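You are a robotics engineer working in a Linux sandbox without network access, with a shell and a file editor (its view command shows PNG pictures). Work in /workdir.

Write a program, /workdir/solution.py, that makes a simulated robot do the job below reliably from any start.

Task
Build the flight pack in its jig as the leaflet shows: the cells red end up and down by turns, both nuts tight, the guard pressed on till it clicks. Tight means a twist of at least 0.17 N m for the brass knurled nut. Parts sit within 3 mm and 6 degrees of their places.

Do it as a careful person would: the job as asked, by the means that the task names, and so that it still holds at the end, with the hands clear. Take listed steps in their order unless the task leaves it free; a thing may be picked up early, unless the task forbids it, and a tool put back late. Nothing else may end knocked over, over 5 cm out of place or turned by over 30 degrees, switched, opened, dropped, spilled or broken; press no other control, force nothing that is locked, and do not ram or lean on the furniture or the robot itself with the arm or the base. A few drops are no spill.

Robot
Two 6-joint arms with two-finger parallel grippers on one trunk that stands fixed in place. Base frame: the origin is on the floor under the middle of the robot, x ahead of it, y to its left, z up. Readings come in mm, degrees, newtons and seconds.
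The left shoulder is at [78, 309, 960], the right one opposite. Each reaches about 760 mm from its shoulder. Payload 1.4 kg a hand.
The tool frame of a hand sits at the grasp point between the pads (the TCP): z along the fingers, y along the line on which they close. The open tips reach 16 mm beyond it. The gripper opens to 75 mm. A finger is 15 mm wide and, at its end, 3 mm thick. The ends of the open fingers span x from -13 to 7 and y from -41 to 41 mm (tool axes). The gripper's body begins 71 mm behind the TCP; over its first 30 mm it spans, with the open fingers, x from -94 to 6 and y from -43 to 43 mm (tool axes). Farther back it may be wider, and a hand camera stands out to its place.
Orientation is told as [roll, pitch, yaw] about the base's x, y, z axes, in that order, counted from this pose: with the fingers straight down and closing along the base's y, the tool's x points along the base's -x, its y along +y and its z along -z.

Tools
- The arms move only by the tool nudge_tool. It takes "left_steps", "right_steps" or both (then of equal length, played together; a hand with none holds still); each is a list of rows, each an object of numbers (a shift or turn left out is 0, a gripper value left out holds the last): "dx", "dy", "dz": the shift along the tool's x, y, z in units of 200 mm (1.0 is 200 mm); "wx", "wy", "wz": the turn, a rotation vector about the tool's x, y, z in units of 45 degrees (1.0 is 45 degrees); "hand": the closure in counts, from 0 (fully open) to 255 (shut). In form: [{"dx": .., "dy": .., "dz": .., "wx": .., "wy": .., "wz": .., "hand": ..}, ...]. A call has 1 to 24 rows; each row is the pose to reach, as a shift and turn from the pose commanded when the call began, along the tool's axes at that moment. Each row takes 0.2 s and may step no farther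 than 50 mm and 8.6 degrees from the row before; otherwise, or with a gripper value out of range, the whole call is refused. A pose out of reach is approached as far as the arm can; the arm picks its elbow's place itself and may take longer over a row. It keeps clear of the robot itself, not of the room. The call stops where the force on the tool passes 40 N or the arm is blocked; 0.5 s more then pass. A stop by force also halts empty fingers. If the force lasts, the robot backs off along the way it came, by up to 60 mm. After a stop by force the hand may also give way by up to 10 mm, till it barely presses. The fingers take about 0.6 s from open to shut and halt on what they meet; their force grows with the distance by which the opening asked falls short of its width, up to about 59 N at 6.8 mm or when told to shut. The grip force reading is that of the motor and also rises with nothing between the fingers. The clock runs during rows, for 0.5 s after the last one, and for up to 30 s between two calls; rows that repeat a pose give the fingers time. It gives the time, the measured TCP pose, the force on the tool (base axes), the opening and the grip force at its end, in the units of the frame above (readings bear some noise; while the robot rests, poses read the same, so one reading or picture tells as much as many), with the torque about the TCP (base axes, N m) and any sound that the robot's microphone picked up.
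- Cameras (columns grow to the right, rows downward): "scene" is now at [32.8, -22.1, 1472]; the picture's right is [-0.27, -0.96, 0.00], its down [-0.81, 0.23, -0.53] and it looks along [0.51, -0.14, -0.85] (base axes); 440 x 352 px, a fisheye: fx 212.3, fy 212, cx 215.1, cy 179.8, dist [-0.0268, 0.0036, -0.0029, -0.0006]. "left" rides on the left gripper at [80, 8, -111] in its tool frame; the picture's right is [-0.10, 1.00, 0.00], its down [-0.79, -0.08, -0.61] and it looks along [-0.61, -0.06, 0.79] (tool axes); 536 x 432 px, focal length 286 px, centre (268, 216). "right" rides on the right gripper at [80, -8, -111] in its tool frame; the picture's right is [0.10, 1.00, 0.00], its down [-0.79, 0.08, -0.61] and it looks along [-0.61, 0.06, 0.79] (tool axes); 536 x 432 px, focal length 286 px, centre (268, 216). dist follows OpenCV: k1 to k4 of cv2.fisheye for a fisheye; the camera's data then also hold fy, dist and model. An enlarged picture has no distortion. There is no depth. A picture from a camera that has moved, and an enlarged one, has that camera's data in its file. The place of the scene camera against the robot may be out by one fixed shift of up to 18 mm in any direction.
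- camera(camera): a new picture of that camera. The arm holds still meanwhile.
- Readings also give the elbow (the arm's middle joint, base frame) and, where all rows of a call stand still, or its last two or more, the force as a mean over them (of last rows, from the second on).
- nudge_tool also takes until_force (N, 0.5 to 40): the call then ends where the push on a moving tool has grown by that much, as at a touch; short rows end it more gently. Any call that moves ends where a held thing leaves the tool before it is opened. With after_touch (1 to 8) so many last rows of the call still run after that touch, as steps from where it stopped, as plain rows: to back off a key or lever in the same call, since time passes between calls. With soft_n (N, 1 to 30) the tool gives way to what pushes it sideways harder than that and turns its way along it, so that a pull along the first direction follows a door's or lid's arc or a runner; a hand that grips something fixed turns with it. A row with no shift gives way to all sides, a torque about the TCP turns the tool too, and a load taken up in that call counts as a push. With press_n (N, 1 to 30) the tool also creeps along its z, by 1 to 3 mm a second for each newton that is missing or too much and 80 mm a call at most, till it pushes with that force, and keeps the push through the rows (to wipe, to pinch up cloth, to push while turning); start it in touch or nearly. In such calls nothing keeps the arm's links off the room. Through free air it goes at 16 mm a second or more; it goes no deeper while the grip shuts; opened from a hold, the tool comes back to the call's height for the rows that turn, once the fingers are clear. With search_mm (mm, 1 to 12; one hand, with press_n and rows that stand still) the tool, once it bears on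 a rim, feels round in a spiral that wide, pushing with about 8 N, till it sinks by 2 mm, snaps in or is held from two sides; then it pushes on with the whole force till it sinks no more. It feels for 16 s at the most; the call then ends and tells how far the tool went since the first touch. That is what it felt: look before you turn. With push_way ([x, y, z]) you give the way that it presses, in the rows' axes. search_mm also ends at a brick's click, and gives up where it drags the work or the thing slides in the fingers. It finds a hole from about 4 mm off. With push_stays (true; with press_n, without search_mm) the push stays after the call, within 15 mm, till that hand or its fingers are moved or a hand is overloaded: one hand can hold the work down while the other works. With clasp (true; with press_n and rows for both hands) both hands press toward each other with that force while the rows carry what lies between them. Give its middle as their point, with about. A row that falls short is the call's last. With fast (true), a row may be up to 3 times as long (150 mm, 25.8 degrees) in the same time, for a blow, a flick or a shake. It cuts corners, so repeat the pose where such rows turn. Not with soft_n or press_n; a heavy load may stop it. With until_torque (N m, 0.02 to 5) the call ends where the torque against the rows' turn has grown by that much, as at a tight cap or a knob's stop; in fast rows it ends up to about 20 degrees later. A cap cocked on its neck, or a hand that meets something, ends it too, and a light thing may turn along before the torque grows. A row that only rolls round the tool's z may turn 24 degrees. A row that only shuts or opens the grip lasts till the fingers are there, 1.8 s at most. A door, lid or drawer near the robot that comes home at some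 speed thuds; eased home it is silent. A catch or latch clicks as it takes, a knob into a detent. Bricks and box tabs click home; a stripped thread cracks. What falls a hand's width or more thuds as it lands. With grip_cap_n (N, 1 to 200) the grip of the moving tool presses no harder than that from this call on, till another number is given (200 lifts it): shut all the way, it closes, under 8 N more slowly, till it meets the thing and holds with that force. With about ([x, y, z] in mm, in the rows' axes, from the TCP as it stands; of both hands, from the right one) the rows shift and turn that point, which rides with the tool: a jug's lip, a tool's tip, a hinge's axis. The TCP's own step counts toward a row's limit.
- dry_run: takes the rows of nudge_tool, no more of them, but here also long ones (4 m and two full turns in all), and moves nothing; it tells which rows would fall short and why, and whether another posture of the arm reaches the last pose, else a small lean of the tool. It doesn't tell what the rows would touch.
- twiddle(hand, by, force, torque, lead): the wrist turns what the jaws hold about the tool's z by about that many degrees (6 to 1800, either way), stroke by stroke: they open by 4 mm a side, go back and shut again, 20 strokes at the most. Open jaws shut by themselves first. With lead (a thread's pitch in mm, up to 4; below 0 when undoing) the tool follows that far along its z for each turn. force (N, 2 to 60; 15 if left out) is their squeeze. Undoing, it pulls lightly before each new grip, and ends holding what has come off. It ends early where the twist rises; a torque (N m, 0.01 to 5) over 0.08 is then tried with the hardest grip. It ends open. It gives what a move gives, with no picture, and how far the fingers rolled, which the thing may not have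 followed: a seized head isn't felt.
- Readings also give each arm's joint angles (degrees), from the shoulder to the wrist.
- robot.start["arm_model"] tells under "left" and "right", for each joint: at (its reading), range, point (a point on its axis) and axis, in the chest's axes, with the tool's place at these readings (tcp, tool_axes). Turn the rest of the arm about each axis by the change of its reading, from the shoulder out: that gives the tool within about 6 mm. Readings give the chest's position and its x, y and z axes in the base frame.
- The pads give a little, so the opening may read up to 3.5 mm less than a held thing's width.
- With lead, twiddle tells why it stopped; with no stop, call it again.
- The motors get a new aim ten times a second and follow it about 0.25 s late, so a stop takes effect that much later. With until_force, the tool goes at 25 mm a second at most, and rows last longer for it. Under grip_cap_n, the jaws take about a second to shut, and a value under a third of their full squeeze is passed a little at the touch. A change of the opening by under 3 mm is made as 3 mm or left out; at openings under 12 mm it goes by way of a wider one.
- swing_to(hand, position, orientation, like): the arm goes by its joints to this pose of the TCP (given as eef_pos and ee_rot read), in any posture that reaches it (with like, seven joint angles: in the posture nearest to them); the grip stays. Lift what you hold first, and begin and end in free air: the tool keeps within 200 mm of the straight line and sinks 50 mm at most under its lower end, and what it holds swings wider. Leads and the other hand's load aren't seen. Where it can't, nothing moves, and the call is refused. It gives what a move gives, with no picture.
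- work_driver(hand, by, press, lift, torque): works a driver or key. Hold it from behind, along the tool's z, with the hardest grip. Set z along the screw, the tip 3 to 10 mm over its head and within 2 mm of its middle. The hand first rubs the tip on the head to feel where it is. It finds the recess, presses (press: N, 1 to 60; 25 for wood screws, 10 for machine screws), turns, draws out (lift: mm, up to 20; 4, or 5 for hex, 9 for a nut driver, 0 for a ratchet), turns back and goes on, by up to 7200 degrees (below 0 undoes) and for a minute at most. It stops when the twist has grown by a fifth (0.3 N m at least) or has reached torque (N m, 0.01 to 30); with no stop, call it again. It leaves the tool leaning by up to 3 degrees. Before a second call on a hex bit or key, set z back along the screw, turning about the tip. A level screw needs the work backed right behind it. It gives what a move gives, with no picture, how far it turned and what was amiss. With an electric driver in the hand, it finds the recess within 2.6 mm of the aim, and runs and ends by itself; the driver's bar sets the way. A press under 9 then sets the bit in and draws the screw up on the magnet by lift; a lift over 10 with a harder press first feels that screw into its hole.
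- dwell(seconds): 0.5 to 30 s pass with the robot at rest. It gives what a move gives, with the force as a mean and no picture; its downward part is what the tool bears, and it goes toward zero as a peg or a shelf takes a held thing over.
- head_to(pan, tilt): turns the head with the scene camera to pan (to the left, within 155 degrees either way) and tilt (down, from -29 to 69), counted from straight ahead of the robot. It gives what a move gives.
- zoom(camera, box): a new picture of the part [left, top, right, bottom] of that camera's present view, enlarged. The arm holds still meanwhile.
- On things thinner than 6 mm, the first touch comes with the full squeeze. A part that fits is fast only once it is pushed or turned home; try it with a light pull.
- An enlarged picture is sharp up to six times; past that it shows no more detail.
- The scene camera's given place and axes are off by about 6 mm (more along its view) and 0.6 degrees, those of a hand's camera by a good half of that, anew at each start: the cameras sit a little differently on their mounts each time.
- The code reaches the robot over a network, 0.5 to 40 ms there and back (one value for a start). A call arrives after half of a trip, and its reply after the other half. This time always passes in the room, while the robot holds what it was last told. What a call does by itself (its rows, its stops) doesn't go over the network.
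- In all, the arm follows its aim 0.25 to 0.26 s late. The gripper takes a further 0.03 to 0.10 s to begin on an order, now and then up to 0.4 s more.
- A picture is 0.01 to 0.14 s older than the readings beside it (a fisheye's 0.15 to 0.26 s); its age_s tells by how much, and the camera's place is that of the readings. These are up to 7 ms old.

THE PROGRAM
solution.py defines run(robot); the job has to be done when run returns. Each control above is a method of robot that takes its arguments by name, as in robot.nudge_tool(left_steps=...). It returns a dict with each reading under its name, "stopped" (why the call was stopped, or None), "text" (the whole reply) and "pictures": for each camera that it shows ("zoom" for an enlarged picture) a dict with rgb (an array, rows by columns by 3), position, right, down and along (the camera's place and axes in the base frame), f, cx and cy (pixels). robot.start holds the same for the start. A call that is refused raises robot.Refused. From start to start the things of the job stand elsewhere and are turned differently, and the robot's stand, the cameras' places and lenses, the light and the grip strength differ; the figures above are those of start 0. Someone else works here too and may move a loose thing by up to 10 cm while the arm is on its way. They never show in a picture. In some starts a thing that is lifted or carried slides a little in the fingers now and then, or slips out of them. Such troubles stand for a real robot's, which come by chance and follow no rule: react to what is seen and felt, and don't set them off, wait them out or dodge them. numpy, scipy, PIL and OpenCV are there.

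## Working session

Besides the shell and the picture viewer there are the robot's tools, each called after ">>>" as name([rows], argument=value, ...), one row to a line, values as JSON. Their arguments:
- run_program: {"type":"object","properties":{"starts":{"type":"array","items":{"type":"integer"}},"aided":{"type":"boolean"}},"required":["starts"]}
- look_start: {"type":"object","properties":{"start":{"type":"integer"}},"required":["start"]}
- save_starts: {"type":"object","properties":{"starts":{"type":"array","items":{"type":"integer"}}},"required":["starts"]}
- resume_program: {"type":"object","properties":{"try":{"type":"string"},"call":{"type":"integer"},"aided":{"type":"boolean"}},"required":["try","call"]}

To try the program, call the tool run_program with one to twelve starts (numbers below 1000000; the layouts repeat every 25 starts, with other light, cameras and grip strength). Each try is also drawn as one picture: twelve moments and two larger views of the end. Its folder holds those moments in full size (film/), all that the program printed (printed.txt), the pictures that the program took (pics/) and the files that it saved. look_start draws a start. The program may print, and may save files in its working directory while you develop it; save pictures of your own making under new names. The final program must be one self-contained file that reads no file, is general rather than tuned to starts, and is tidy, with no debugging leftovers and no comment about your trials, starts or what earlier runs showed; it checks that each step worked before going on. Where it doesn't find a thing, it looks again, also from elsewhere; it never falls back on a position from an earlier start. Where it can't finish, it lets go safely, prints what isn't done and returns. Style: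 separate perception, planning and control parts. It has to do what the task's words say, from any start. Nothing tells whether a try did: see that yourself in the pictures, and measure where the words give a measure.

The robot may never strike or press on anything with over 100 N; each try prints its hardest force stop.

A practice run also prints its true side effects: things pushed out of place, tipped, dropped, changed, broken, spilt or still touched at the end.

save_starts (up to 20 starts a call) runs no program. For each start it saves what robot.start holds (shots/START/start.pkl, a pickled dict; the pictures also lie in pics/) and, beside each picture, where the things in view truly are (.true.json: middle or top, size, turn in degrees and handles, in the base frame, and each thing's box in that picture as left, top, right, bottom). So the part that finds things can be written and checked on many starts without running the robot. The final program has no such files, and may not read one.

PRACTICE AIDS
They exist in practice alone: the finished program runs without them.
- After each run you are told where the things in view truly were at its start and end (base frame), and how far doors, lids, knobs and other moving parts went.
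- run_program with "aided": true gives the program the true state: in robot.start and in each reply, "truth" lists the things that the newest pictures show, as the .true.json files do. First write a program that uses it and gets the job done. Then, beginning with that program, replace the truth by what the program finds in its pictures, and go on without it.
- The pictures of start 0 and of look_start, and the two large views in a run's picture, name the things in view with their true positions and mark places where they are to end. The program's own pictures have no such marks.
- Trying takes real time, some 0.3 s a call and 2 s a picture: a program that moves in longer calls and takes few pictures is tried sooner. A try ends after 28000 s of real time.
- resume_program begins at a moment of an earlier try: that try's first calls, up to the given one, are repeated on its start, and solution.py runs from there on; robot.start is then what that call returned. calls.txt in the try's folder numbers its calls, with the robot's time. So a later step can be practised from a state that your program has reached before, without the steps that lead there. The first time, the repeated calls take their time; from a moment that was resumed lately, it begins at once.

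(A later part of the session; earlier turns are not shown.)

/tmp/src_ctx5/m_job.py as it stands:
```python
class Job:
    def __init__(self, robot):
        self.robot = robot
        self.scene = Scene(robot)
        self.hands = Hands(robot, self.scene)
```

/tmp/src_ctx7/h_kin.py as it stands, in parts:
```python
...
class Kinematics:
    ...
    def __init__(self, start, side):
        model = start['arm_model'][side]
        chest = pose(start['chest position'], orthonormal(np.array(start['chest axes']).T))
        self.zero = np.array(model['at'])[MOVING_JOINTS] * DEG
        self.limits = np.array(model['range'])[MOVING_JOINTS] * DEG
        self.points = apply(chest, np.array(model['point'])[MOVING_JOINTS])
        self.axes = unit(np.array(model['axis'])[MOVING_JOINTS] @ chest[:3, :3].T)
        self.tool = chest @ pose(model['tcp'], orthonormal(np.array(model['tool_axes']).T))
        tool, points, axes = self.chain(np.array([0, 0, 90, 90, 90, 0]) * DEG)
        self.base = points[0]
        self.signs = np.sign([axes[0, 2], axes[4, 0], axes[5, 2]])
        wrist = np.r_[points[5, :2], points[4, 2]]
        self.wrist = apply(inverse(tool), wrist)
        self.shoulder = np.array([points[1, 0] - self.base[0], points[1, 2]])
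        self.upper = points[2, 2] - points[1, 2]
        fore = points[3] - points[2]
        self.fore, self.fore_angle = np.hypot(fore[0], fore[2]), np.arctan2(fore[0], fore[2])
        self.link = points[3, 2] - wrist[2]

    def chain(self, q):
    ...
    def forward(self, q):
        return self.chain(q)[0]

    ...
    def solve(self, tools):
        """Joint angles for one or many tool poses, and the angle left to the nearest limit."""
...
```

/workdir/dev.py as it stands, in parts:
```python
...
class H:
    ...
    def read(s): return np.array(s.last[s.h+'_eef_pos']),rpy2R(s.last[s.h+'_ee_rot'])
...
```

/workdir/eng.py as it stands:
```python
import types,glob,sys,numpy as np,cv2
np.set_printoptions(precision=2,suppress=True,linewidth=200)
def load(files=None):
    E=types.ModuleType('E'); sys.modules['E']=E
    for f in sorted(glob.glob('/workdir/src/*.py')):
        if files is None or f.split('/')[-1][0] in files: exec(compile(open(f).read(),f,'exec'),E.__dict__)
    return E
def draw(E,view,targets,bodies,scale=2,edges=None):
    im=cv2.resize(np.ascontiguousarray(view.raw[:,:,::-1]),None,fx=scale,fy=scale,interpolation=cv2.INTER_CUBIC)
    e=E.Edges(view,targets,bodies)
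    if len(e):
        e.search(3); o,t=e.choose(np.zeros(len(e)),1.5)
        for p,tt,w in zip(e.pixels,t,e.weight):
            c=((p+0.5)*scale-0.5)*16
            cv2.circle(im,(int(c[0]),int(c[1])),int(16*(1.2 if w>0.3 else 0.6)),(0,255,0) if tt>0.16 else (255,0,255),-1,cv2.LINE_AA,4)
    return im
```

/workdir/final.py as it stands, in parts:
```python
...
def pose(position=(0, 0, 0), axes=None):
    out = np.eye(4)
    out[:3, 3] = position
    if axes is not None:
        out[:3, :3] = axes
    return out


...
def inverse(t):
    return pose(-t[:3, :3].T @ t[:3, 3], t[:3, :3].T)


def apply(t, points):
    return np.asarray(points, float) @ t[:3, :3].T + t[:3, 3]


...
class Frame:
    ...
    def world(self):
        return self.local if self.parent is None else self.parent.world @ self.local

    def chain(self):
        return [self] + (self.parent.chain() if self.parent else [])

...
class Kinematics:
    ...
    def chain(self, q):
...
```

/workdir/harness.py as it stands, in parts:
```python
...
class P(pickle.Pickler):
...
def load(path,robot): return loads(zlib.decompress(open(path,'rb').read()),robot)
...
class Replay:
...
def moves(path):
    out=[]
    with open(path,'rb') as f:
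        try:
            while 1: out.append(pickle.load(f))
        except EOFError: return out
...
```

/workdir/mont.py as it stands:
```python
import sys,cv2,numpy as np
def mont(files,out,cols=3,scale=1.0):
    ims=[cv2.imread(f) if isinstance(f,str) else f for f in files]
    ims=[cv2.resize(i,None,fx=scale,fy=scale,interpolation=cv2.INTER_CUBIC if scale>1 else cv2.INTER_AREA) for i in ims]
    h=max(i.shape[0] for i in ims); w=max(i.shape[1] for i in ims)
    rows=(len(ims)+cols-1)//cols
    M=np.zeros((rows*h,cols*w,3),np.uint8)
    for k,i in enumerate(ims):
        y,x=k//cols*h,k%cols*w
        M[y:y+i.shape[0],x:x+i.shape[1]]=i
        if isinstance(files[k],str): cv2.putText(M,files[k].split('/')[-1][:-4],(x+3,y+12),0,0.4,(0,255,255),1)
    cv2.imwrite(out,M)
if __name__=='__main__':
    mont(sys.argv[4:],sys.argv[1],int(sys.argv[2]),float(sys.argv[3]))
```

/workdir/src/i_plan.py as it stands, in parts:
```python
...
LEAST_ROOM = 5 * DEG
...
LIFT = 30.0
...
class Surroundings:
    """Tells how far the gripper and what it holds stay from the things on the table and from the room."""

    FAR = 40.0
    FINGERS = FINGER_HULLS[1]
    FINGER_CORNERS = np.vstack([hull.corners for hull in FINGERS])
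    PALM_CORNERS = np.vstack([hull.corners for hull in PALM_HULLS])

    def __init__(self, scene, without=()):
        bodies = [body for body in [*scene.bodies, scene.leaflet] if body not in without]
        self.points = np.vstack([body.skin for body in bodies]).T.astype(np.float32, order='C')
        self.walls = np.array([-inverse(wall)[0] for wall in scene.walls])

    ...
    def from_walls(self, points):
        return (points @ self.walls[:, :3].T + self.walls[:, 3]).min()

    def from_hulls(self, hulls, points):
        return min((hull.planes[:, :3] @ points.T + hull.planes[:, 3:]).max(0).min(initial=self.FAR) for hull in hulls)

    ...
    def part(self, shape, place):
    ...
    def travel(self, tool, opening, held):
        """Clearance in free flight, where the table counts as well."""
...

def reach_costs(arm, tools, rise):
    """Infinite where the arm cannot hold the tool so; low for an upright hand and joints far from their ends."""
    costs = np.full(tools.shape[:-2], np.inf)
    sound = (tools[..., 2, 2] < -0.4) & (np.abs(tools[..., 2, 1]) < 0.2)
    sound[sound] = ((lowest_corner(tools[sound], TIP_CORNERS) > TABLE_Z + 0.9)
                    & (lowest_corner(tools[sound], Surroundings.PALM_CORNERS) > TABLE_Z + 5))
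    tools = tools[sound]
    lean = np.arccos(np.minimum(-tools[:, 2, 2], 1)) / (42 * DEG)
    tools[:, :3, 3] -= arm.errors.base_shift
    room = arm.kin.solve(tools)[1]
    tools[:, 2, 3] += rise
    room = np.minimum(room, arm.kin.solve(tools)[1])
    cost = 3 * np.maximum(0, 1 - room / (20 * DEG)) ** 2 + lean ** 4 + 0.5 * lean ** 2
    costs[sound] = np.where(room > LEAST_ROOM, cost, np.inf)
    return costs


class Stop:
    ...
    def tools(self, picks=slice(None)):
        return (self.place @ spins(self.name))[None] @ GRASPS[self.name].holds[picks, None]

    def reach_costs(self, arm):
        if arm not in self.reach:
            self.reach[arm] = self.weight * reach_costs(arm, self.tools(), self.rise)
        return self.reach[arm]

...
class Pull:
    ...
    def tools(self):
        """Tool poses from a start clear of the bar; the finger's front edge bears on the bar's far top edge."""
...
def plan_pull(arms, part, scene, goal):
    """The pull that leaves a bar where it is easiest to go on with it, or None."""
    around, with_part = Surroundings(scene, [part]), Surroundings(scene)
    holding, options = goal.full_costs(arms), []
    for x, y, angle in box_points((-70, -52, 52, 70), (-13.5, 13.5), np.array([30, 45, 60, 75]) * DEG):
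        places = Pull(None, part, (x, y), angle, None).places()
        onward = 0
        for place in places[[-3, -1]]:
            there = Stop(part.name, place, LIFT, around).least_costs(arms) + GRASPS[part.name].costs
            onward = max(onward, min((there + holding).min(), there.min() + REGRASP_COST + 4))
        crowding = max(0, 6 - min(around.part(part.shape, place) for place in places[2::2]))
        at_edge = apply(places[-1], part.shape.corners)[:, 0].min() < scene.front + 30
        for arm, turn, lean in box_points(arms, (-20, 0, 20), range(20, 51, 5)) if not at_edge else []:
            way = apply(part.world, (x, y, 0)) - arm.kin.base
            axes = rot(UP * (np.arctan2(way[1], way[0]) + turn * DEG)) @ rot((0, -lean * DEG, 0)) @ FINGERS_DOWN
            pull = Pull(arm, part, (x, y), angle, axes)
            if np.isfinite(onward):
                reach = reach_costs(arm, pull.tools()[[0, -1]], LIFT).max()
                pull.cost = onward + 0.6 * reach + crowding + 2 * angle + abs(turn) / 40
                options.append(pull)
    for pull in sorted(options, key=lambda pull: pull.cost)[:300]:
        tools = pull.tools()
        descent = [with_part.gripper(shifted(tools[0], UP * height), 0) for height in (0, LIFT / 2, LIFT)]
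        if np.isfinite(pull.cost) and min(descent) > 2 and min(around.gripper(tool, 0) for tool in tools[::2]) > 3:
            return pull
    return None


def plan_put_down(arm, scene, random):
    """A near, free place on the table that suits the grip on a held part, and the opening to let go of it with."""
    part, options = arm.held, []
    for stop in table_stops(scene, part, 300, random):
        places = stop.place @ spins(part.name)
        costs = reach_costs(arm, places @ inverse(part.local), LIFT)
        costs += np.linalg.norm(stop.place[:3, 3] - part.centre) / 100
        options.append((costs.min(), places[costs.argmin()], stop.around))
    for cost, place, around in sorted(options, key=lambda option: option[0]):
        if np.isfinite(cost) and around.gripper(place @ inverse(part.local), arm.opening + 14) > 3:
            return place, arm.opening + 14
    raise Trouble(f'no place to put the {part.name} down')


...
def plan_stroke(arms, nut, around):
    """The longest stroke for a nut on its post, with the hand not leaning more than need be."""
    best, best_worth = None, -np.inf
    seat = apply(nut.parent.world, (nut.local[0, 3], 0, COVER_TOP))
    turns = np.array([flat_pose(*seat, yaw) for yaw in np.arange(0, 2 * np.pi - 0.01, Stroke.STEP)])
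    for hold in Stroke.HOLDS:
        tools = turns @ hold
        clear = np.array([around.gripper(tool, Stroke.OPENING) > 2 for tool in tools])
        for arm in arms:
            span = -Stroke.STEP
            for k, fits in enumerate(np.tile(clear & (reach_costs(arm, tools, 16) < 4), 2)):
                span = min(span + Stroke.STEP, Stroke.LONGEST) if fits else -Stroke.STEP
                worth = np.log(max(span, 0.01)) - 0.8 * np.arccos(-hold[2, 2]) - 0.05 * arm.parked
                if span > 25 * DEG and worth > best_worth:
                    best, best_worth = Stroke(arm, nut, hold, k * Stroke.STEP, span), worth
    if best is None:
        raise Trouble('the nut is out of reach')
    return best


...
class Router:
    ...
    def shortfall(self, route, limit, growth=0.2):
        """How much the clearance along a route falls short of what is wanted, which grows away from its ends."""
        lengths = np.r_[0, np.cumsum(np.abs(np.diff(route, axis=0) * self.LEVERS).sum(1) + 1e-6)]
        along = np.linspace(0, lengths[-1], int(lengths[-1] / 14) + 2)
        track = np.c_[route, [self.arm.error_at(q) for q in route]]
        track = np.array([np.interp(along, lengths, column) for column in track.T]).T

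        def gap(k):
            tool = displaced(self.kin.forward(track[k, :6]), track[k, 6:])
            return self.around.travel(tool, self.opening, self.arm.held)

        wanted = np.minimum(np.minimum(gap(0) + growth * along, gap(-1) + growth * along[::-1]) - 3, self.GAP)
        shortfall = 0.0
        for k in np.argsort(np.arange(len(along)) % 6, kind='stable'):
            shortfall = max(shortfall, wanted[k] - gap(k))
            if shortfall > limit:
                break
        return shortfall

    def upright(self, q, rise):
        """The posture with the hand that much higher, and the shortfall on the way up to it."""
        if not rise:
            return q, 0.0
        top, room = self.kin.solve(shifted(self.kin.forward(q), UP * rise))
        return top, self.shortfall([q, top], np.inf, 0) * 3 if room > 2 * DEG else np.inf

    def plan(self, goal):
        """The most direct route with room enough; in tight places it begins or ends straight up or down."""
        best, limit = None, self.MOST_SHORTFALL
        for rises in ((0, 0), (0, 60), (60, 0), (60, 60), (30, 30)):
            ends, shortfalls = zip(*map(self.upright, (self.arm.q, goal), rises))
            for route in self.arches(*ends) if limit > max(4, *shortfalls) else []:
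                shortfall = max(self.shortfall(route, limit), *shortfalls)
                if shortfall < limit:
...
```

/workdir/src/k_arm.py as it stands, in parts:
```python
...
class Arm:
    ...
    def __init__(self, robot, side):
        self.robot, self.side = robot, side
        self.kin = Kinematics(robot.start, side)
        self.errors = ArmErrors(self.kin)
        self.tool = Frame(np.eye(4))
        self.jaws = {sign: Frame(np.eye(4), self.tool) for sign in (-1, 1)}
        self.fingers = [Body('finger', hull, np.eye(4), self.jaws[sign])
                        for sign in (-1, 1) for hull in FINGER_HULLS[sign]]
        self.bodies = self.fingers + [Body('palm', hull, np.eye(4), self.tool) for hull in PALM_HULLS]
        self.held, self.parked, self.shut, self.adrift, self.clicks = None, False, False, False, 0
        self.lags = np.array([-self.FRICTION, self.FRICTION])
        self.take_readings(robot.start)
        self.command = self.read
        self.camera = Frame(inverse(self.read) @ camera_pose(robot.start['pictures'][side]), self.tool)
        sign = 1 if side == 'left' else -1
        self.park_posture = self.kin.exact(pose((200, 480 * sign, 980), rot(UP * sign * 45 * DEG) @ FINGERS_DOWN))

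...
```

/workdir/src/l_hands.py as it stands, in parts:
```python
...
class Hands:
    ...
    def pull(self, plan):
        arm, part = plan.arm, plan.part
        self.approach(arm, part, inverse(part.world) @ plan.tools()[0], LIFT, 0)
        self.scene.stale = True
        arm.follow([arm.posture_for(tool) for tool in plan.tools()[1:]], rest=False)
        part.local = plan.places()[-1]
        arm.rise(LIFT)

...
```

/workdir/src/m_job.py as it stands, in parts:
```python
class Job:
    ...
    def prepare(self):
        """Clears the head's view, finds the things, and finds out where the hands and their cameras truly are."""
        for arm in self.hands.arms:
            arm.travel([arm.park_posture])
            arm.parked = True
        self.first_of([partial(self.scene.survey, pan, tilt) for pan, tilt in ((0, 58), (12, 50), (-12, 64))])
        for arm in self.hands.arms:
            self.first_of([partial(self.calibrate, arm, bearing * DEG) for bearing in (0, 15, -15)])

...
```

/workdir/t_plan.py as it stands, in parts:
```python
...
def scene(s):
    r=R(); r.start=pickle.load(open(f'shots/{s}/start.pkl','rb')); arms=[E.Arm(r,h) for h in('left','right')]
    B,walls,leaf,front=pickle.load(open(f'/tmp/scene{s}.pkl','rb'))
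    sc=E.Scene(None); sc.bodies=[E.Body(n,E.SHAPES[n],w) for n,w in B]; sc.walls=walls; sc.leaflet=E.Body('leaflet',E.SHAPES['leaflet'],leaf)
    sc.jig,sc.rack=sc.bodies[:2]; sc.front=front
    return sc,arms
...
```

```bash
cd /workdir; python3 - <<'E'
import sys,pickle; sys.path.insert(0,'/workdir')
from t_plan import *
for s in range(20):
    sc,arms=scene(s); ar=E.Surroundings(sc); j=sc.jig.world[:3,3]
    print(s,j[:2].round(),(ar.walls[:,:3]@j+ar.walls[:,3]).round(),'abs',ar.walls[:,3].round(),'leaf',(sc.leaflet.world[:2,3]-j[:2]).round(),'front',round(sc.front-j[0]))
k=arms[1].kin; T,P,A=k.chain(np.array([0,0,90,90,90,0])*E.DEG); print(T.round(1),P.round(),A.round(2),sep='\n')
print(E.apply(E.inverse(T),P).round())
E
```

```text
0 [ 562.0 -109.0] [380.0 375.0] abs [854.0 695.0] leaf [162.0  16.0] front -195
1 [529.0 -77.0] [375.0 377.0] abs [804.0 697.0] leaf [138.0  15.0] front -192
2 [554.0  34.0] [375.0 378.0] abs [743.0 793.0] leaf [172.0   0.0] front -192
3 [556.0 -45.0] [375.0 380.0] abs [800.0 741.0] leaf [152.0  15.0] front -192
4 [521.0 145.0] [375.0 375.0] abs [642.0 846.0] leaf [182.0   0.0] front -192
5 [534.0  -0.0] [375.0 382.0] abs [753.0 760.0] leaf [182.0   0.0] front -195
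6 [521.0  -6.0] [375.0 378.0] abs [748.0 742.0] leaf [157.0  -9.0] front -192
7 [558.0  35.0] [375.0 375.0] abs [744.0 794.0] leaf [138.0   5.0] front -192
8 [519.0 143.0] [377.0 375.0] abs [643.0 843.0] leaf [174.0  17.0] front -192
9 [515.0  75.0] [380.0 375.0] abs [691.0 792.0] leaf [146.0  20.0] front -192
10 [554.0  24.0] [373.0 382.0] abs [747.0 791.0] leaf [144.0   0.0] front -195
11 [485.0 101.0] [375.0 377.0] abs [646.0 792.0] leaf [174.0  -7.0] front -192
12 [526.0 -72.0] [377.0 380.0] abs [800.0 702.0] leaf [176.0   1.0] front -192
13 [559.0 -26.0] [378.0 375.0] abs [791.0 752.0] leaf [182.0   0.0] front -192
14 [558.0 -29.0] [375.0 377.0] abs [790.0 752.0] leaf [157.0  15.0] front -192
15 [551.0  45.0] [378.0 375.0] abs [735.0 796.0] leaf [148.0   6.0] front -192
16 [489.0 114.0] [375.0 378.0] abs [641.0 804.0] leaf [184.0   0.0] front -192
17 [499.0 100.0] [375.0 380.0] abs [657.0 804.0] leaf [182.0  -3.0] front -195
18 [556.0 -41.0] [375.0 377.0] abs [797.0 742.0] leaf [168.0  13.0] front -192
19 [513.0   1.0] [378.0 378.0] abs [739.0 741.0] leaf [182.0   0.0] front -192
[[  -1.0   -0.0   -0.0  281.1]
 [  -0.0    1.0    0.0 -299.9]
 [   0.0    0.0   -1.0 1043.7]
 [   0.0    0.0    0.0    1.0]]
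[[  60.0 -300.0  919.0]
 [  80.0 -300.0  960.0]
 [  80.0 -300.0 1224.0]
 [ 325.0 -300.0 1284.0]
 [ 365.0 -300.0 1210.0]
 [ 325.0 -300.0 1175.0]]
[[ 0.0  0.0  1.0]
 [-0.0  1.0  0.0]
 [-0.0  1.0  0.0]
 [-0.0  1.0  0.0]
 [-1.0 -0.0  0.0]
 [-0.0  0.0 -1.0]]
[[ 221.0    0.0  125.0]
 [ 201.0    0.0   84.0]
 [ 201.0    0.0 -180.0]
 [ -44.0    0.0 -240.0]
 [ -83.0   -0.0 -166.0]
 [ -44.0    0.0 -131.0]]
```

```bash
cd /workdir; cat > /tmp/t3.py <<'E'
import sys,glob; sys.path.insert(0,'/workdir')
from harness import *
for d in sorted(glob.glob('runs/04[01]_start*')):
    cks=sorted(glob.glob(d+'/ck_*.pkl'))
    J=load(cks[min(8,len(cks)-1)],Replay([])); ar=E.Surroundings(J.scene)
    print(d,[a.errors.base_shift for a in J.hands.arms]); least=[]
    for m in moves(d+'/moves.pkl'):
        st=m[3].get('stopped')
        if 'left_eef_pos' not in m[3]: continue
        for arm in J.hands.arms:
            if arm.side+'_steps' not in m[2]: continue
            q=np.array(m[3][arm.side+'_joint angles'])[E.MOVING_JOINTS]*E.DEG; T,P,A=arm.kin.chain(q); b=arm.errors.base_shift
            w=lambda p:ar.from_walls(np.atleast_2d(p)+b)
            pal=E.apply(T,np.vstack([h.corners for h in E.PALM_HULLS[:2]]))
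            if st and ('blocked' in st or 'limit' in st):
                if w(P[4])<120: print('  ',m[0],arm.side,'q',q/E.DEG,'tcp',T[:3,3],'palm %d'%(w(pal)),'joints',[int(w(p)) for p in P[2:]], st[:150])
            else: least.append((int(w(P[4])),int(w(P[3])),int(w(pal)),m[0]))
    print('   least without stop',sorted(least)[:5])
E
python3 /tmp/t3.py
```

```text
runs/040_start0 [array([-4.7, -4.5,  0.7]), array([-2.9, -3.5,  2.6])]
   least without stop [(113, 156, 92, 401), (118, 159, 94, 22), (137, 176, 123, 23), (137, 177, 123, 302), (137, 178, 123, 303)]
runs/040_start3 [array([ 0.1, -9.1,  0.2]), array([ 3.2, -6.2,  1.0])]
   least without stop [(87, 108, 67, 782), (87, 108, 67, 787), (88, 108, 67, 786), (88, 110, 68, 789), (89, 110, 68, 790)]
runs/040_start5 [array([21.8, -3.5, -0.3]), array([ 1.9, -0.6, -0.2])]
   least without stop [(62, 99, 43, 1131), (63, 100, 44, 1132), (63, 102, 44, 1137), (63, 103, 56, 1126), (64, 101, 44, 1133)]
runs/040_start7 [array([ 2.6,  0.2, -0.9]), array([ 2.6, -1.0,  1.3])]
   least without stop [(70, 103, 33, 675), (70, 104, 33, 676), (70, 104, 34, 674), (70, 105, 32, 673), (71, 105, 34, 677)]
runs/041_start10 [array([-5.9, -6.7,  0.3]), array([ -8.8, -12.5,   0.7])]
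   736 right q [-18.1  52.6  82.1  46.5  57.5  95.6] tcp [ 523.6 -318.5  800.0] palm 40 joints [284, 91, 57, 102] stopped in row 12 (right hand): the arm was blocked (forearm on something outside); the commanded pose is now the measured one
   753 right q [-18.6  47.9  80.3  53.6  62.3  94.7] tcp [ 516.8 -331.1  831.9] palm 40 joints [296, 90, 57, 100] stopped in row 7 (right hand): the arm was blocked (forearm on something outside); the commanded pose is now the measured one
   770 right q [-18.0  52.3  81.9  47.0  57.6  95.9] tcp [ 524.0 -318.1  802.8] palm 41 joints [285, 91, 57, 102] stopped in row 12 (right hand): the arm was blocked (forearm on something outside); the commanded pose is now the measured one
   774 right q [-21.7  43.8  84.2  52.8  60.4  85.8] tcp [ 501.1 -345.9  850.3] palm 39 joints [303, 92, 56, 100] stopped in row 5 (right hand): the arm was blocked; the commanded pose is now the measured one
   790 right q [-18.6  46.7  80.2  54.3  62.4  94.8] tcp [ 517.4 -331.5  841.0] palm 41 joints [299, 91, 57, 100] stopped in row 8 (right hand): the arm was blocked; the commanded pose is now the measured one
   806 right q [-20.0  37.1  69.9  67.5  76.3 -45.1] tcp [ 461.2 -436.2  911.7] palm 32 joints [326, 98, 56, 92] stopped in row 14 (right hand): the force on the tool passed its limit at 40 N (the readings are from after the stop); the commanded pose is now the m
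   821 right q [-18.1  52.0  84.3  40.4  57.6  95.5] tcp [ 532.5 -321.7  796.6] palm 41 joints [286, 96, 57, 99] stopped in row 11 (right hand): the arm was blocked (forearm on something outside); the commanded pose is now the measured one
   least without stop [(57, 90, 40, 776), (57, 92, 41, 755), (57, 93, 41, 738), (57, 93, 41, 772), (57, 93, 41, 792)]
runs/041_start17 [array([-6.2, -2.0,  2.2]), array([16.3,  1.0,  0.3])]
   71 right q [-27.9   7.6  98.5  71.5  88.8 -12.7] tcp [ 299.5 -433.6  969.2] palm 24 joints [339, 98, 57, 94] stopped in row 4 (right hand): the arm was blocked; the commanded pose is now the measured one
   least without stop [(56, 98, 19, 70), (79, 118, 67, 978), (81, 120, 69, 727), (83, 123, 69, 74), (83, 123, 70, 3)]
runs/041_start19 [array([-2.8,  0.9,  0.9]), array([-19.2,  -2.8,   0.6])]
   52 right q [-24.0  43.3  82.6  57.8  92.0  96.7] tcp [ 463.1 -437.8  815.6] palm 40 joints [308, 90, 57, 96] stopped in row 16 (right hand): the arm was blocked; the commanded pose is now the measured one
   63 right q [-16.4  51.9  73.6  57.1  92.1  30.8] tcp [ 461.3 -400.8  790.5] palm 41 joints [296, 90, 58, 94] stopped in row 4 (right hand): the arm was blocked; the commanded pose is now the measured one
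   699 right q [ -9.1  62.0  46.3  73.6  72.5 101.7] tcp [ 574.3 -290.0  844.2] palm 36 joints [291, 87, 57, 96] stopped in row 20 (right hand): the arm was blocked; the commanded pose is now the measured one
   703 right q [-14.9  46.6  50.8  80.9  75.0  87.8] tcp [ 533.8 -337.4  946.2] palm 34 joints [312, 96, 59, 97] stopped in row 8 (right hand): the arm was blocked; the commanded pose is now the measured one
   717 right q [ -6.6  70.4  42.0  65.9  67.1 103.9] tcp [ 603.4 -258.0  800.6] palm 35 joints [285, 90, 57, 96] stopped in row 24 (right hand): the arm was blocked; the commanded pose is now the measured one
   734 right q [-10.8  56.8  40.1  83.9  71.9  98.5] tcp [ 563.6 -301.2  916.1] palm 37 joints [296, 89, 57, 97] stopped in row 12 (right hand): the arm was blocked (forearm on something outside); the commanded pose is now the measured one
   750 right q [ -8.8  62.4  51.8  64.7  67.2 102.2] tcp [ 585.3 -275.8  826.2] palm 36 joints [291, 91, 58, 97] stopped in row 5 (right hand): the arm was blocked (forearm on something outside); the commanded pose is now the measured one
   754 right q [-13.6  49.2  55.1  75.6  70.0  89.9] tcp [ 542.3 -315.5  915.0] palm 38 joints [308, 93, 59, 99] stopped in row 7 (right hand): the arm was blocked; the commanded pose is now the measured one
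   least without stop [(57, 87, 36, 701), (57, 89, 34, 719), (57, 90, 39, 54), (57, 91, 34, 781), (57, 92, 34, 777)]
runs/041_start6 [array([-2.3, -4.7, -0.0]), array([-3.9, -5.4, -0.4])]
   least without stop [(67, 95, 40, 773), (67, 95, 41, 769), (67, 96, 41, 772), (67, 96, 41, 774), (67, 96, 41, 775)]
```

View /workdir/runs/041_start19/film.png

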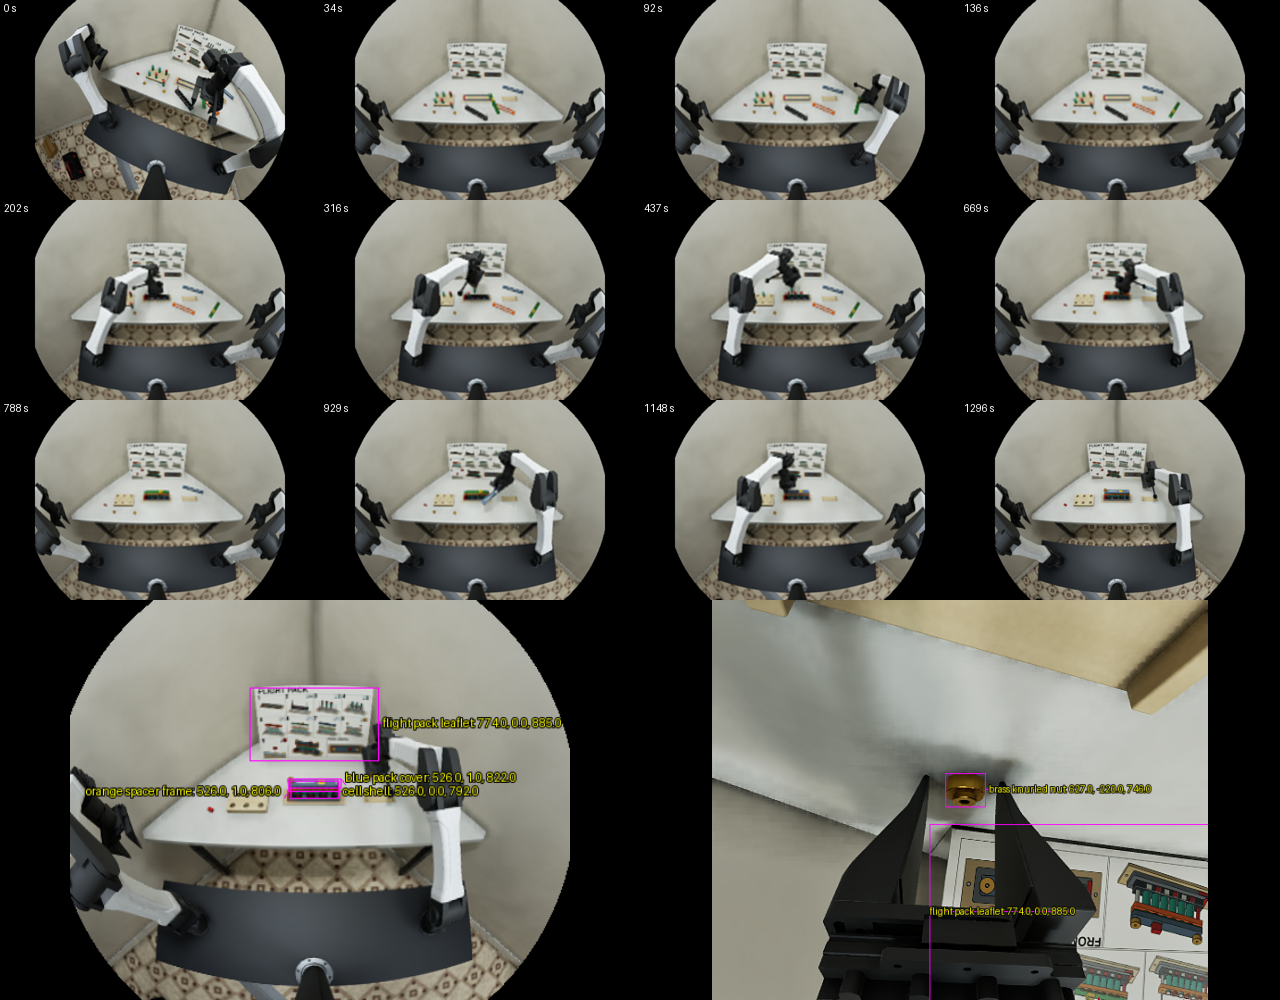

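```bash
cd /workdir; cp -r src /tmp/src_ctx8
python3 - <<'E'
import re
def sub(path,a,b,n=1):
    s=open(path).read(); assert s.count(a)>=1,(path,a); assert n is None or s.count(a)==n,(path,a,s.count(a)); open(path,'w').write(s.replace(a,b))
sub('src/h_kin.py',"""        self.link = points[3, 2] - wrist[2]
""","""        self.link, self.motor = points[3, 2] - wrist[2], points[4, 0] - wrist[0]
""")
sub('src/h_kin.py',"""        return q



    def fused""","""        return q

    def outermost(self, q):
        \"\"\"For one or many postures, the spot under whichever of the wrist's two motors lies farther out.\"\"\"
        swing, pitch = self.signs[0] * q[..., 0], q[..., 1:4].sum(-1) - np.pi
        reach = (self.shoulder[0] + self.upper * np.sin(q[..., 1])
                 - self.fore * np.cos(q[..., 1] + q[..., 2] + self.fore_angle)
                 + np.maximum(0, self.motor * np.cos(pitch) - self.link * np.sin(pitch)))
        return self.base + reach[..., None] * np.stack([np.cos(swing), np.sin(swing), 0 * swing], -1)

    def fused""")
sub('src/i_plan.py',"""    FAR = 40.0
""","""    FAR, WRIST_RADIUS = 40.0, 58.0
""")
sub('src/i_plan.py',"""    def from_hulls(self""","""    def wrist(self, arm, q):
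        \"\"\"How far the wrist stays from the walls in one or many postures.\"\"\"
        spots = arm.kin.outermost(q) + arm.errors.base_shift
        return (spots @ self.walls[:, :3].T + self.walls[:, 3]).min(-1) - self.WRIST_RADIUS

    def from_hulls(self""")
sub('src/i_plan.py',"""def reach_costs(arm, tools, rise):
    \"\"\"Infinite where the arm cannot hold the tool so; low for an upright hand and joints far from their ends.\"\"\"""","""def reach_costs(arm, tools, rise, around):
    \"\"\"Infinite where the arm cannot hold the tool so; low for an upright hand, far from joint limits and walls.\"\"\"""")
sub('src/i_plan.py',"""    room = arm.kin.solve(tools)[1]
    tools[:, 2, 3] += rise
    room = np.minimum(room, arm.kin.solve(tools)[1])
    cost = 3 * np.maximum(0, 1 - room / (20 * DEG)) ** 2 + lean ** 4 + 0.5 * lean ** 2
    costs[sound] = np.where(room > LEAST_ROOM, cost, np.inf)
""","""    q, room = arm.kin.solve(tools)
    tools[:, 2, 3] += rise
    room, gap = np.minimum(room, arm.kin.solve(tools)[1]), around.wrist(arm, q)
    cost = (3 * np.maximum(0, 1 - room / (20 * DEG)) ** 2 + 5 * np.maximum(0, 1 - gap / 40) ** 2
            + lean ** 4 + 0.5 * lean ** 2)
    costs[sound] = np.where((room > LEAST_ROOM) & (gap > 14), cost, np.inf)
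""")
sub('src/i_plan.py',"reach_costs(arm, self.tools(), self.rise)","reach_costs(arm, self.tools(), self.rise, self.around)")
sub('src/i_plan.py',"reach_costs(arm, pull.tools()[[0, -1]], LIFT)","reach_costs(arm, pull.tools()[[0, -1]], LIFT, around)")
sub('src/i_plan.py',"reach_costs(arm, places @ inverse(part.local), LIFT)","reach_costs(arm, places @ inverse(part.local), LIFT, stop.around)")
sub('src/i_plan.py',"reach_costs(arm, tools, 16)","reach_costs(arm, tools, 16, around)")
sub('src/i_plan.py',"""        track = np.array([np.interp(along, lengths, column) for column in track.T]).T

""","""        track = np.array([np.interp(along, lengths, column) for column in track.T]).T
        walls = self.around.wrist(self.arm, track[:, :6])
        if walls.min() < min(walls[0], walls[-1], self.GAP) - 4:
            return np.inf

""")
sub('src/k_arm.py',"pose((200, 480 * sign, 980), rot(UP * sign * 45 * DEG) @ FINGERS_DOWN)","pose((170, 458 * sign, 985), rot(UP * sign * 52 * DEG) @ FINGERS_DOWN)")
E
python3 - <<'E'
import sys,pickle; sys.path.insert(0,'/workdir')
from t_plan import *
sc,arms=scene(0)
for a in arms:
    print(a.park_posture/E.DEG, a.kin.limits.T/E.DEG)
    for q in np.random.default_rng(0).uniform([-60,0,30,50,50,-90],[60,70,110,110,130,90],(4,6))*E.DEG:
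        P=a.kin.chain(q)[1]; print(a.kin.outermost(q)[:2],P[3,:2],P[4,:2])
for s in range(20):
    sc,arms=scene(s); ar=E.Surroundings(sc)
    print(s,[(np.round(a.q/E.DEG).tolist(),int(ar.wrist(a,a.q)),int(ar.wrist(a,np.linspace(a.q,a.park_posture,30)).min()),int(min(a.kin.forward(q)[2,3] for q in np.linspace(a.q,a.park_posture,30)))) for a in arms])
E
```

```text
[-54.5  -7.8 110.7  77.1  90.0  -2.6] [[-148.0  -88.0    2.0  -88.0    2.0 -118.0]
 [ 173.0  118.0  175.0   88.0  178.0  118.0]]
[389.0 203.0] [311.4 226.0] [389.1 203.1]
[509.7 197.9] [509.8 198.1] [478.3 205.2]
[314.0  64.1] [262.7 111.9] [314.1  64.1]
[445.2 471.8] [368.6 437.9] [445.2 472.0]
[-54.6  -7.8 110.7  77.1  90.0  -2.6] [[-148.0  -88.0    2.0  -88.0    2.0 -118.0]
 [ 173.0  118.0  175.0   88.0  178.0  118.0]]
[ 389.4 -202.9] [ 311.7 -225.7] [ 389.3 -202.7]
[ 509.9 -197.8] [ 509.9 -197.6] [ 478.5 -204.7]
[314.3 -64.0] [ 262.8 -111.6] [314.2 -63.8]
[ 445.6 -471.8] [ 369.1 -437.5] [ 445.7 -471.6]
0 [([-26.0, 7.0, 103.0, 71.0, 90.0, -25.0], 61, 61, 955), ([26.0, 9.0, 86.0, 86.0, 89.0, 26.0], 430, 251, 985)]
1 [([-35.0, 6.0, 105.0, 70.0, 91.0, -34.0], 54, 54, 953), ([40.0, 8.0, 88.0, 84.0, 89.0, 39.0], 459, 204, 985)]
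2 [([-41.0, 24.0, 81.0, 74.0, 90.0, -40.0], 63, 63, 955), ([31.0, 14.0, 94.0, 72.0, 90.0, 30.0], 336, 135, 956)]
3 [([-36.0, 24.0, 81.0, 75.0, 91.0, -35.0], 14, 14, 957), ([20.0, 19.0, 88.0, 73.0, 89.0, 19.0], 319, 181, 955)]
4 [([-13.0, 12.0, 96.0, 71.0, 90.0, -14.0], 220, 212, 956), ([-15.0, 8.0, 103.0, 70.0, 90.0, -14.0], 31, 21, 950)]
5 [([-41.0, 4.0, 96.0, 80.0, 90.0, -40.0], 116, 116, 984), ([44.0, 16.0, 91.0, 72.0, 90.0, 43.0], 434, 146, 955)]
6 [([-41.0, 24.0, 81.0, 75.0, 90.0, -41.0], 12, 12, 957), ([-28.0, 7.0, 104.0, 70.0, 90.0, -28.0], 109, 109, 954)]
7 [([11.0, 7.0, 91.0, 82.0, 90.0, 11.0], 292, 190, 984), ([33.0, 19.0, 87.0, 73.0, 90.0, 33.0], 352, 131, 956)]
8 [([-52.0, 22.0, 84.0, 74.0, 90.0, -51.0], 123, 123, 956), ([45.0, 18.0, 89.0, 73.0, 91.0, 44.0], 328, 35, 955)]
9 [([-50.0, 22.0, 83.0, 74.0, 90.0, -49.0], 67, 67, 957), ([47.0, 23.0, 83.0, 74.0, 90.0, 46.0], 395, 79, 956)]
10 [([-43.0, 23.0, 82.0, 74.0, 90.0, -42.0], 63, 63, 957), ([45.0, 18.0, 82.0, 80.0, 90.0, 44.0], 433, 139, 984)]
11 [([-54.0, 22.0, 83.0, 74.0, 90.0, -54.0], 73, 73, 959), ([49.0, 25.0, 72.0, 83.0, 90.0, 47.0], 359, 32, 984)]
12 [([-29.0, 6.0, 96.0, 78.0, 91.0, -28.0], 65, 65, 984), ([24.0, 5.0, 97.0, 79.0, 89.0, 24.0], 371, 202, 985)]
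13 [([-37.0, 23.0, 81.0, 74.0, 91.0, -37.0], 25, 25, 956), ([-32.0, 6.0, 104.0, 70.0, 91.0, -31.0], 149, 149, 953)]
14 [([-37.0, 23.0, 81.0, 75.0, 91.0, -36.0], 25, 25, 959), ([-32.0, 5.0, 95.0, 80.0, 91.0, -31.0], 150, 150, 984)]
15 [([-43.0, 23.0, 82.0, 74.0, 91.0, -42.0], 68, 68, 957), ([36.0, 23.0, 82.0, 75.0, 90.0, 35.0], 354, 118, 956)]
16 [([10.0, 6.0, 90.0, 84.0, 89.0, 10.0], 300, 201, 985), ([51.0, 29.0, 73.0, 78.0, 89.0, 50.0], 370, 23, 957)]
17 [([1.0, 13.0, 95.0, 72.0, 90.0, 0.0], 232, 183, 955), ([-19.0, 7.0, 99.0, 75.0, 91.0, -19.0], 35, 32, 973)]
18 [([-35.0, 6.0, 104.0, 71.0, 90.0, -35.0], 97, 97, 953), ([42.0, 12.0, 91.0, 77.0, 89.0, 41.0], 465, 194, 982)]
19 [([-44.0, 23.0, 82.0, 74.0, 90.0, -44.0], 13, 13, 957), ([43.0, 14.0, 82.0, 85.0, 89.0, 42.0], 411, 135, 984)]
```

```bash
cd /workdir; python3 - <<'E'
def sub(path,a,b,n=1):
    s=open(path).read(); assert s.count(a)==n,(path,a,s.count(a)); open(path,'w').write(s.replace(a,b))
sub('src/m_job.py',"arm.travel([arm.park_posture])","arm.travel([np.r_[arm.q[0], arm.park_posture[1:]], arm.park_posture])")
E
(python3 t_route.py 0 1 2 3 4 5 6 7 8 9 > /tmp/route_a.txt 2>&1 &) ; grep -n "PRINT\|DROP\|== fill\|!!" runs/041_start6/trace.txt | cut -c1-200
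```

```text
6:== fill shell 0 ck 26
43:== fill cell 1 ck 118
67:== fill cell 2 ck 179
78:## PRINT cell: the cell is caught above its seat
90:== fill cell 2 ck 247
112:== fill cell 3 ck 301
140:== fill cell 4 ck 384
162:== fill cell 5 ck 437
185:== fill cell 6 ck 490
199:== fill cell 6 ck 527
223:== fill spacer 7 ck 592
250:== fill board 8 ck 651
283:== fill cover 9 ck 715
288:## PRINT cover: the cover is not where it should be
293:== fill cover 9 ck 734
304:== fill cover 9 ck 762
325:== fill nut 10 ck 810
333:!! 830 nudge_tool None ['heard: thud'] 34.6 44.8
334:## DROP nut from [450.7 80.3 886.0]
336:## PRINT nut: dropped on purpose
341:== fill nut 10 ck 844
383:== fill nut 11 ck 973
391:!! 994 nudge_tool None ['heard: thud'] 44.5 34.6
392:## DROP nut from [522.7 -85.2 865.4]
394:## PRINT nut: dropped on purpose
399:== fill nut 11 ck 1007
430:## PRINT nut: the nut is not where it should be
439:## PRINT nut: the nut is not between the fingers
449:## PRINT nut: the nut is not where it should be
459:## PRINT nut: the nut is not where it should be
479:## PRINT nut: the nut is not between the fingers
496:## PRINT nut: the nut is not between the fingers
```

```bash
cd /workdir; grep -n "PRINT\|DROP\|== fill\|!!" runs/041_start10/trace.txt | cut -c1-160
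```

```text
8:== fill shell 0 ck 32
53:== fill cell 1 ck 158
64:## PRINT cell: the cell is caught above its seat
76:== fill cell 1 ck 224
97:== fill cell 2 ck 276
119:== fill cell 3 ck 328
143:== fill cell 4 ck 389
169:== fill cell 5 ck 454
191:== fill cell 6 ck 508
205:== fill cell 6 ck 542
227:== fill spacer 7 ck 598
249:== fill board 8 ck 643
275:== fill cover 9 ck 706
286:== fill cover 9 ck 734
288:!! 736 nudge_tool stopped in row 12 (right hand): the arm was blocked (forearm on something outside); the commanded pose is now [] 36.3 45.2
290:## PRINT cover: stopped in row 12 (right hand): the arm was blocked (forearm on something outside); the commanded pose is now the measured one
295:== fill cover 9 ck 751
297:!! 753 nudge_tool stopped in row 7 (right hand): the arm was blocked (forearm on something outside); the commanded pose is now t [] 36.3 45.2
299:## PRINT cover: stopped in row 7 (right hand): the arm was blocked (forearm on something outside); the commanded pose is now the measured one
304:== fill cover 9 ck 768
306:!! 770 nudge_tool stopped in row 12 (right hand): the arm was blocked (forearm on something outside); the commanded pose is now [] 36.3 45.2
308:## PRINT cover: stopped in row 12 (right hand): the arm was blocked (forearm on something outside); the commanded pose is now the measured one
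310:!! 774 nudge_tool stopped in row 5 (right hand): the arm was blocked; the commanded pose is now the measured one [] 36.3 45.2
313:## PRINT cover: stopped in row 5 (right hand): the arm was blocked; the commanded pose is now the measured one
318:== fill cover 9 ck 788
320:!! 790 nudge_tool stopped in row 8 (right hand): the arm was blocked; the commanded pose is now the measured one [] 36.3 45.2
322:## PRINT cover: stopped in row 8 (right hand): the arm was blocked; the commanded pose is now the measured one
327:== fill cover 9 ck 805
329:!! 806 nudge_tool stopped in row 14 (right hand): the force on the tool passed its limit at 40 N (the readings are from after th [] 36.3 45.2
331:## PRINT cover: stopped in row 14 (right hand): the force on the tool passed its limit at 40 N (the readings are from after the stop); the commanded pose is
336:== fill cover 9 ck 819
338:!! 821 nudge_tool stopped in row 11 (right hand): the arm was blocked (forearm on something outside); the commanded pose is now [] 36.3 45.2
340:## PRINT cover: stopped in row 11 (right hand): the arm was blocked (forearm on something outside); the commanded pose is now the measured one
345:== fill cover 9 ck 836
359:== fill cover 9 ck 873
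380:== fill nut 10 ck 917
388:!! 933 nudge_tool None ['heard: thud'] 34.3 44.9
389:## DROP nut from [546.6 99.9 866.7]
391:## PRINT nut: dropped on purpose
396:== fill nut 10 ck 947
435:== fill nut 11 ck 1080
481:## PRINT nut: the nut is not between the fingers
```

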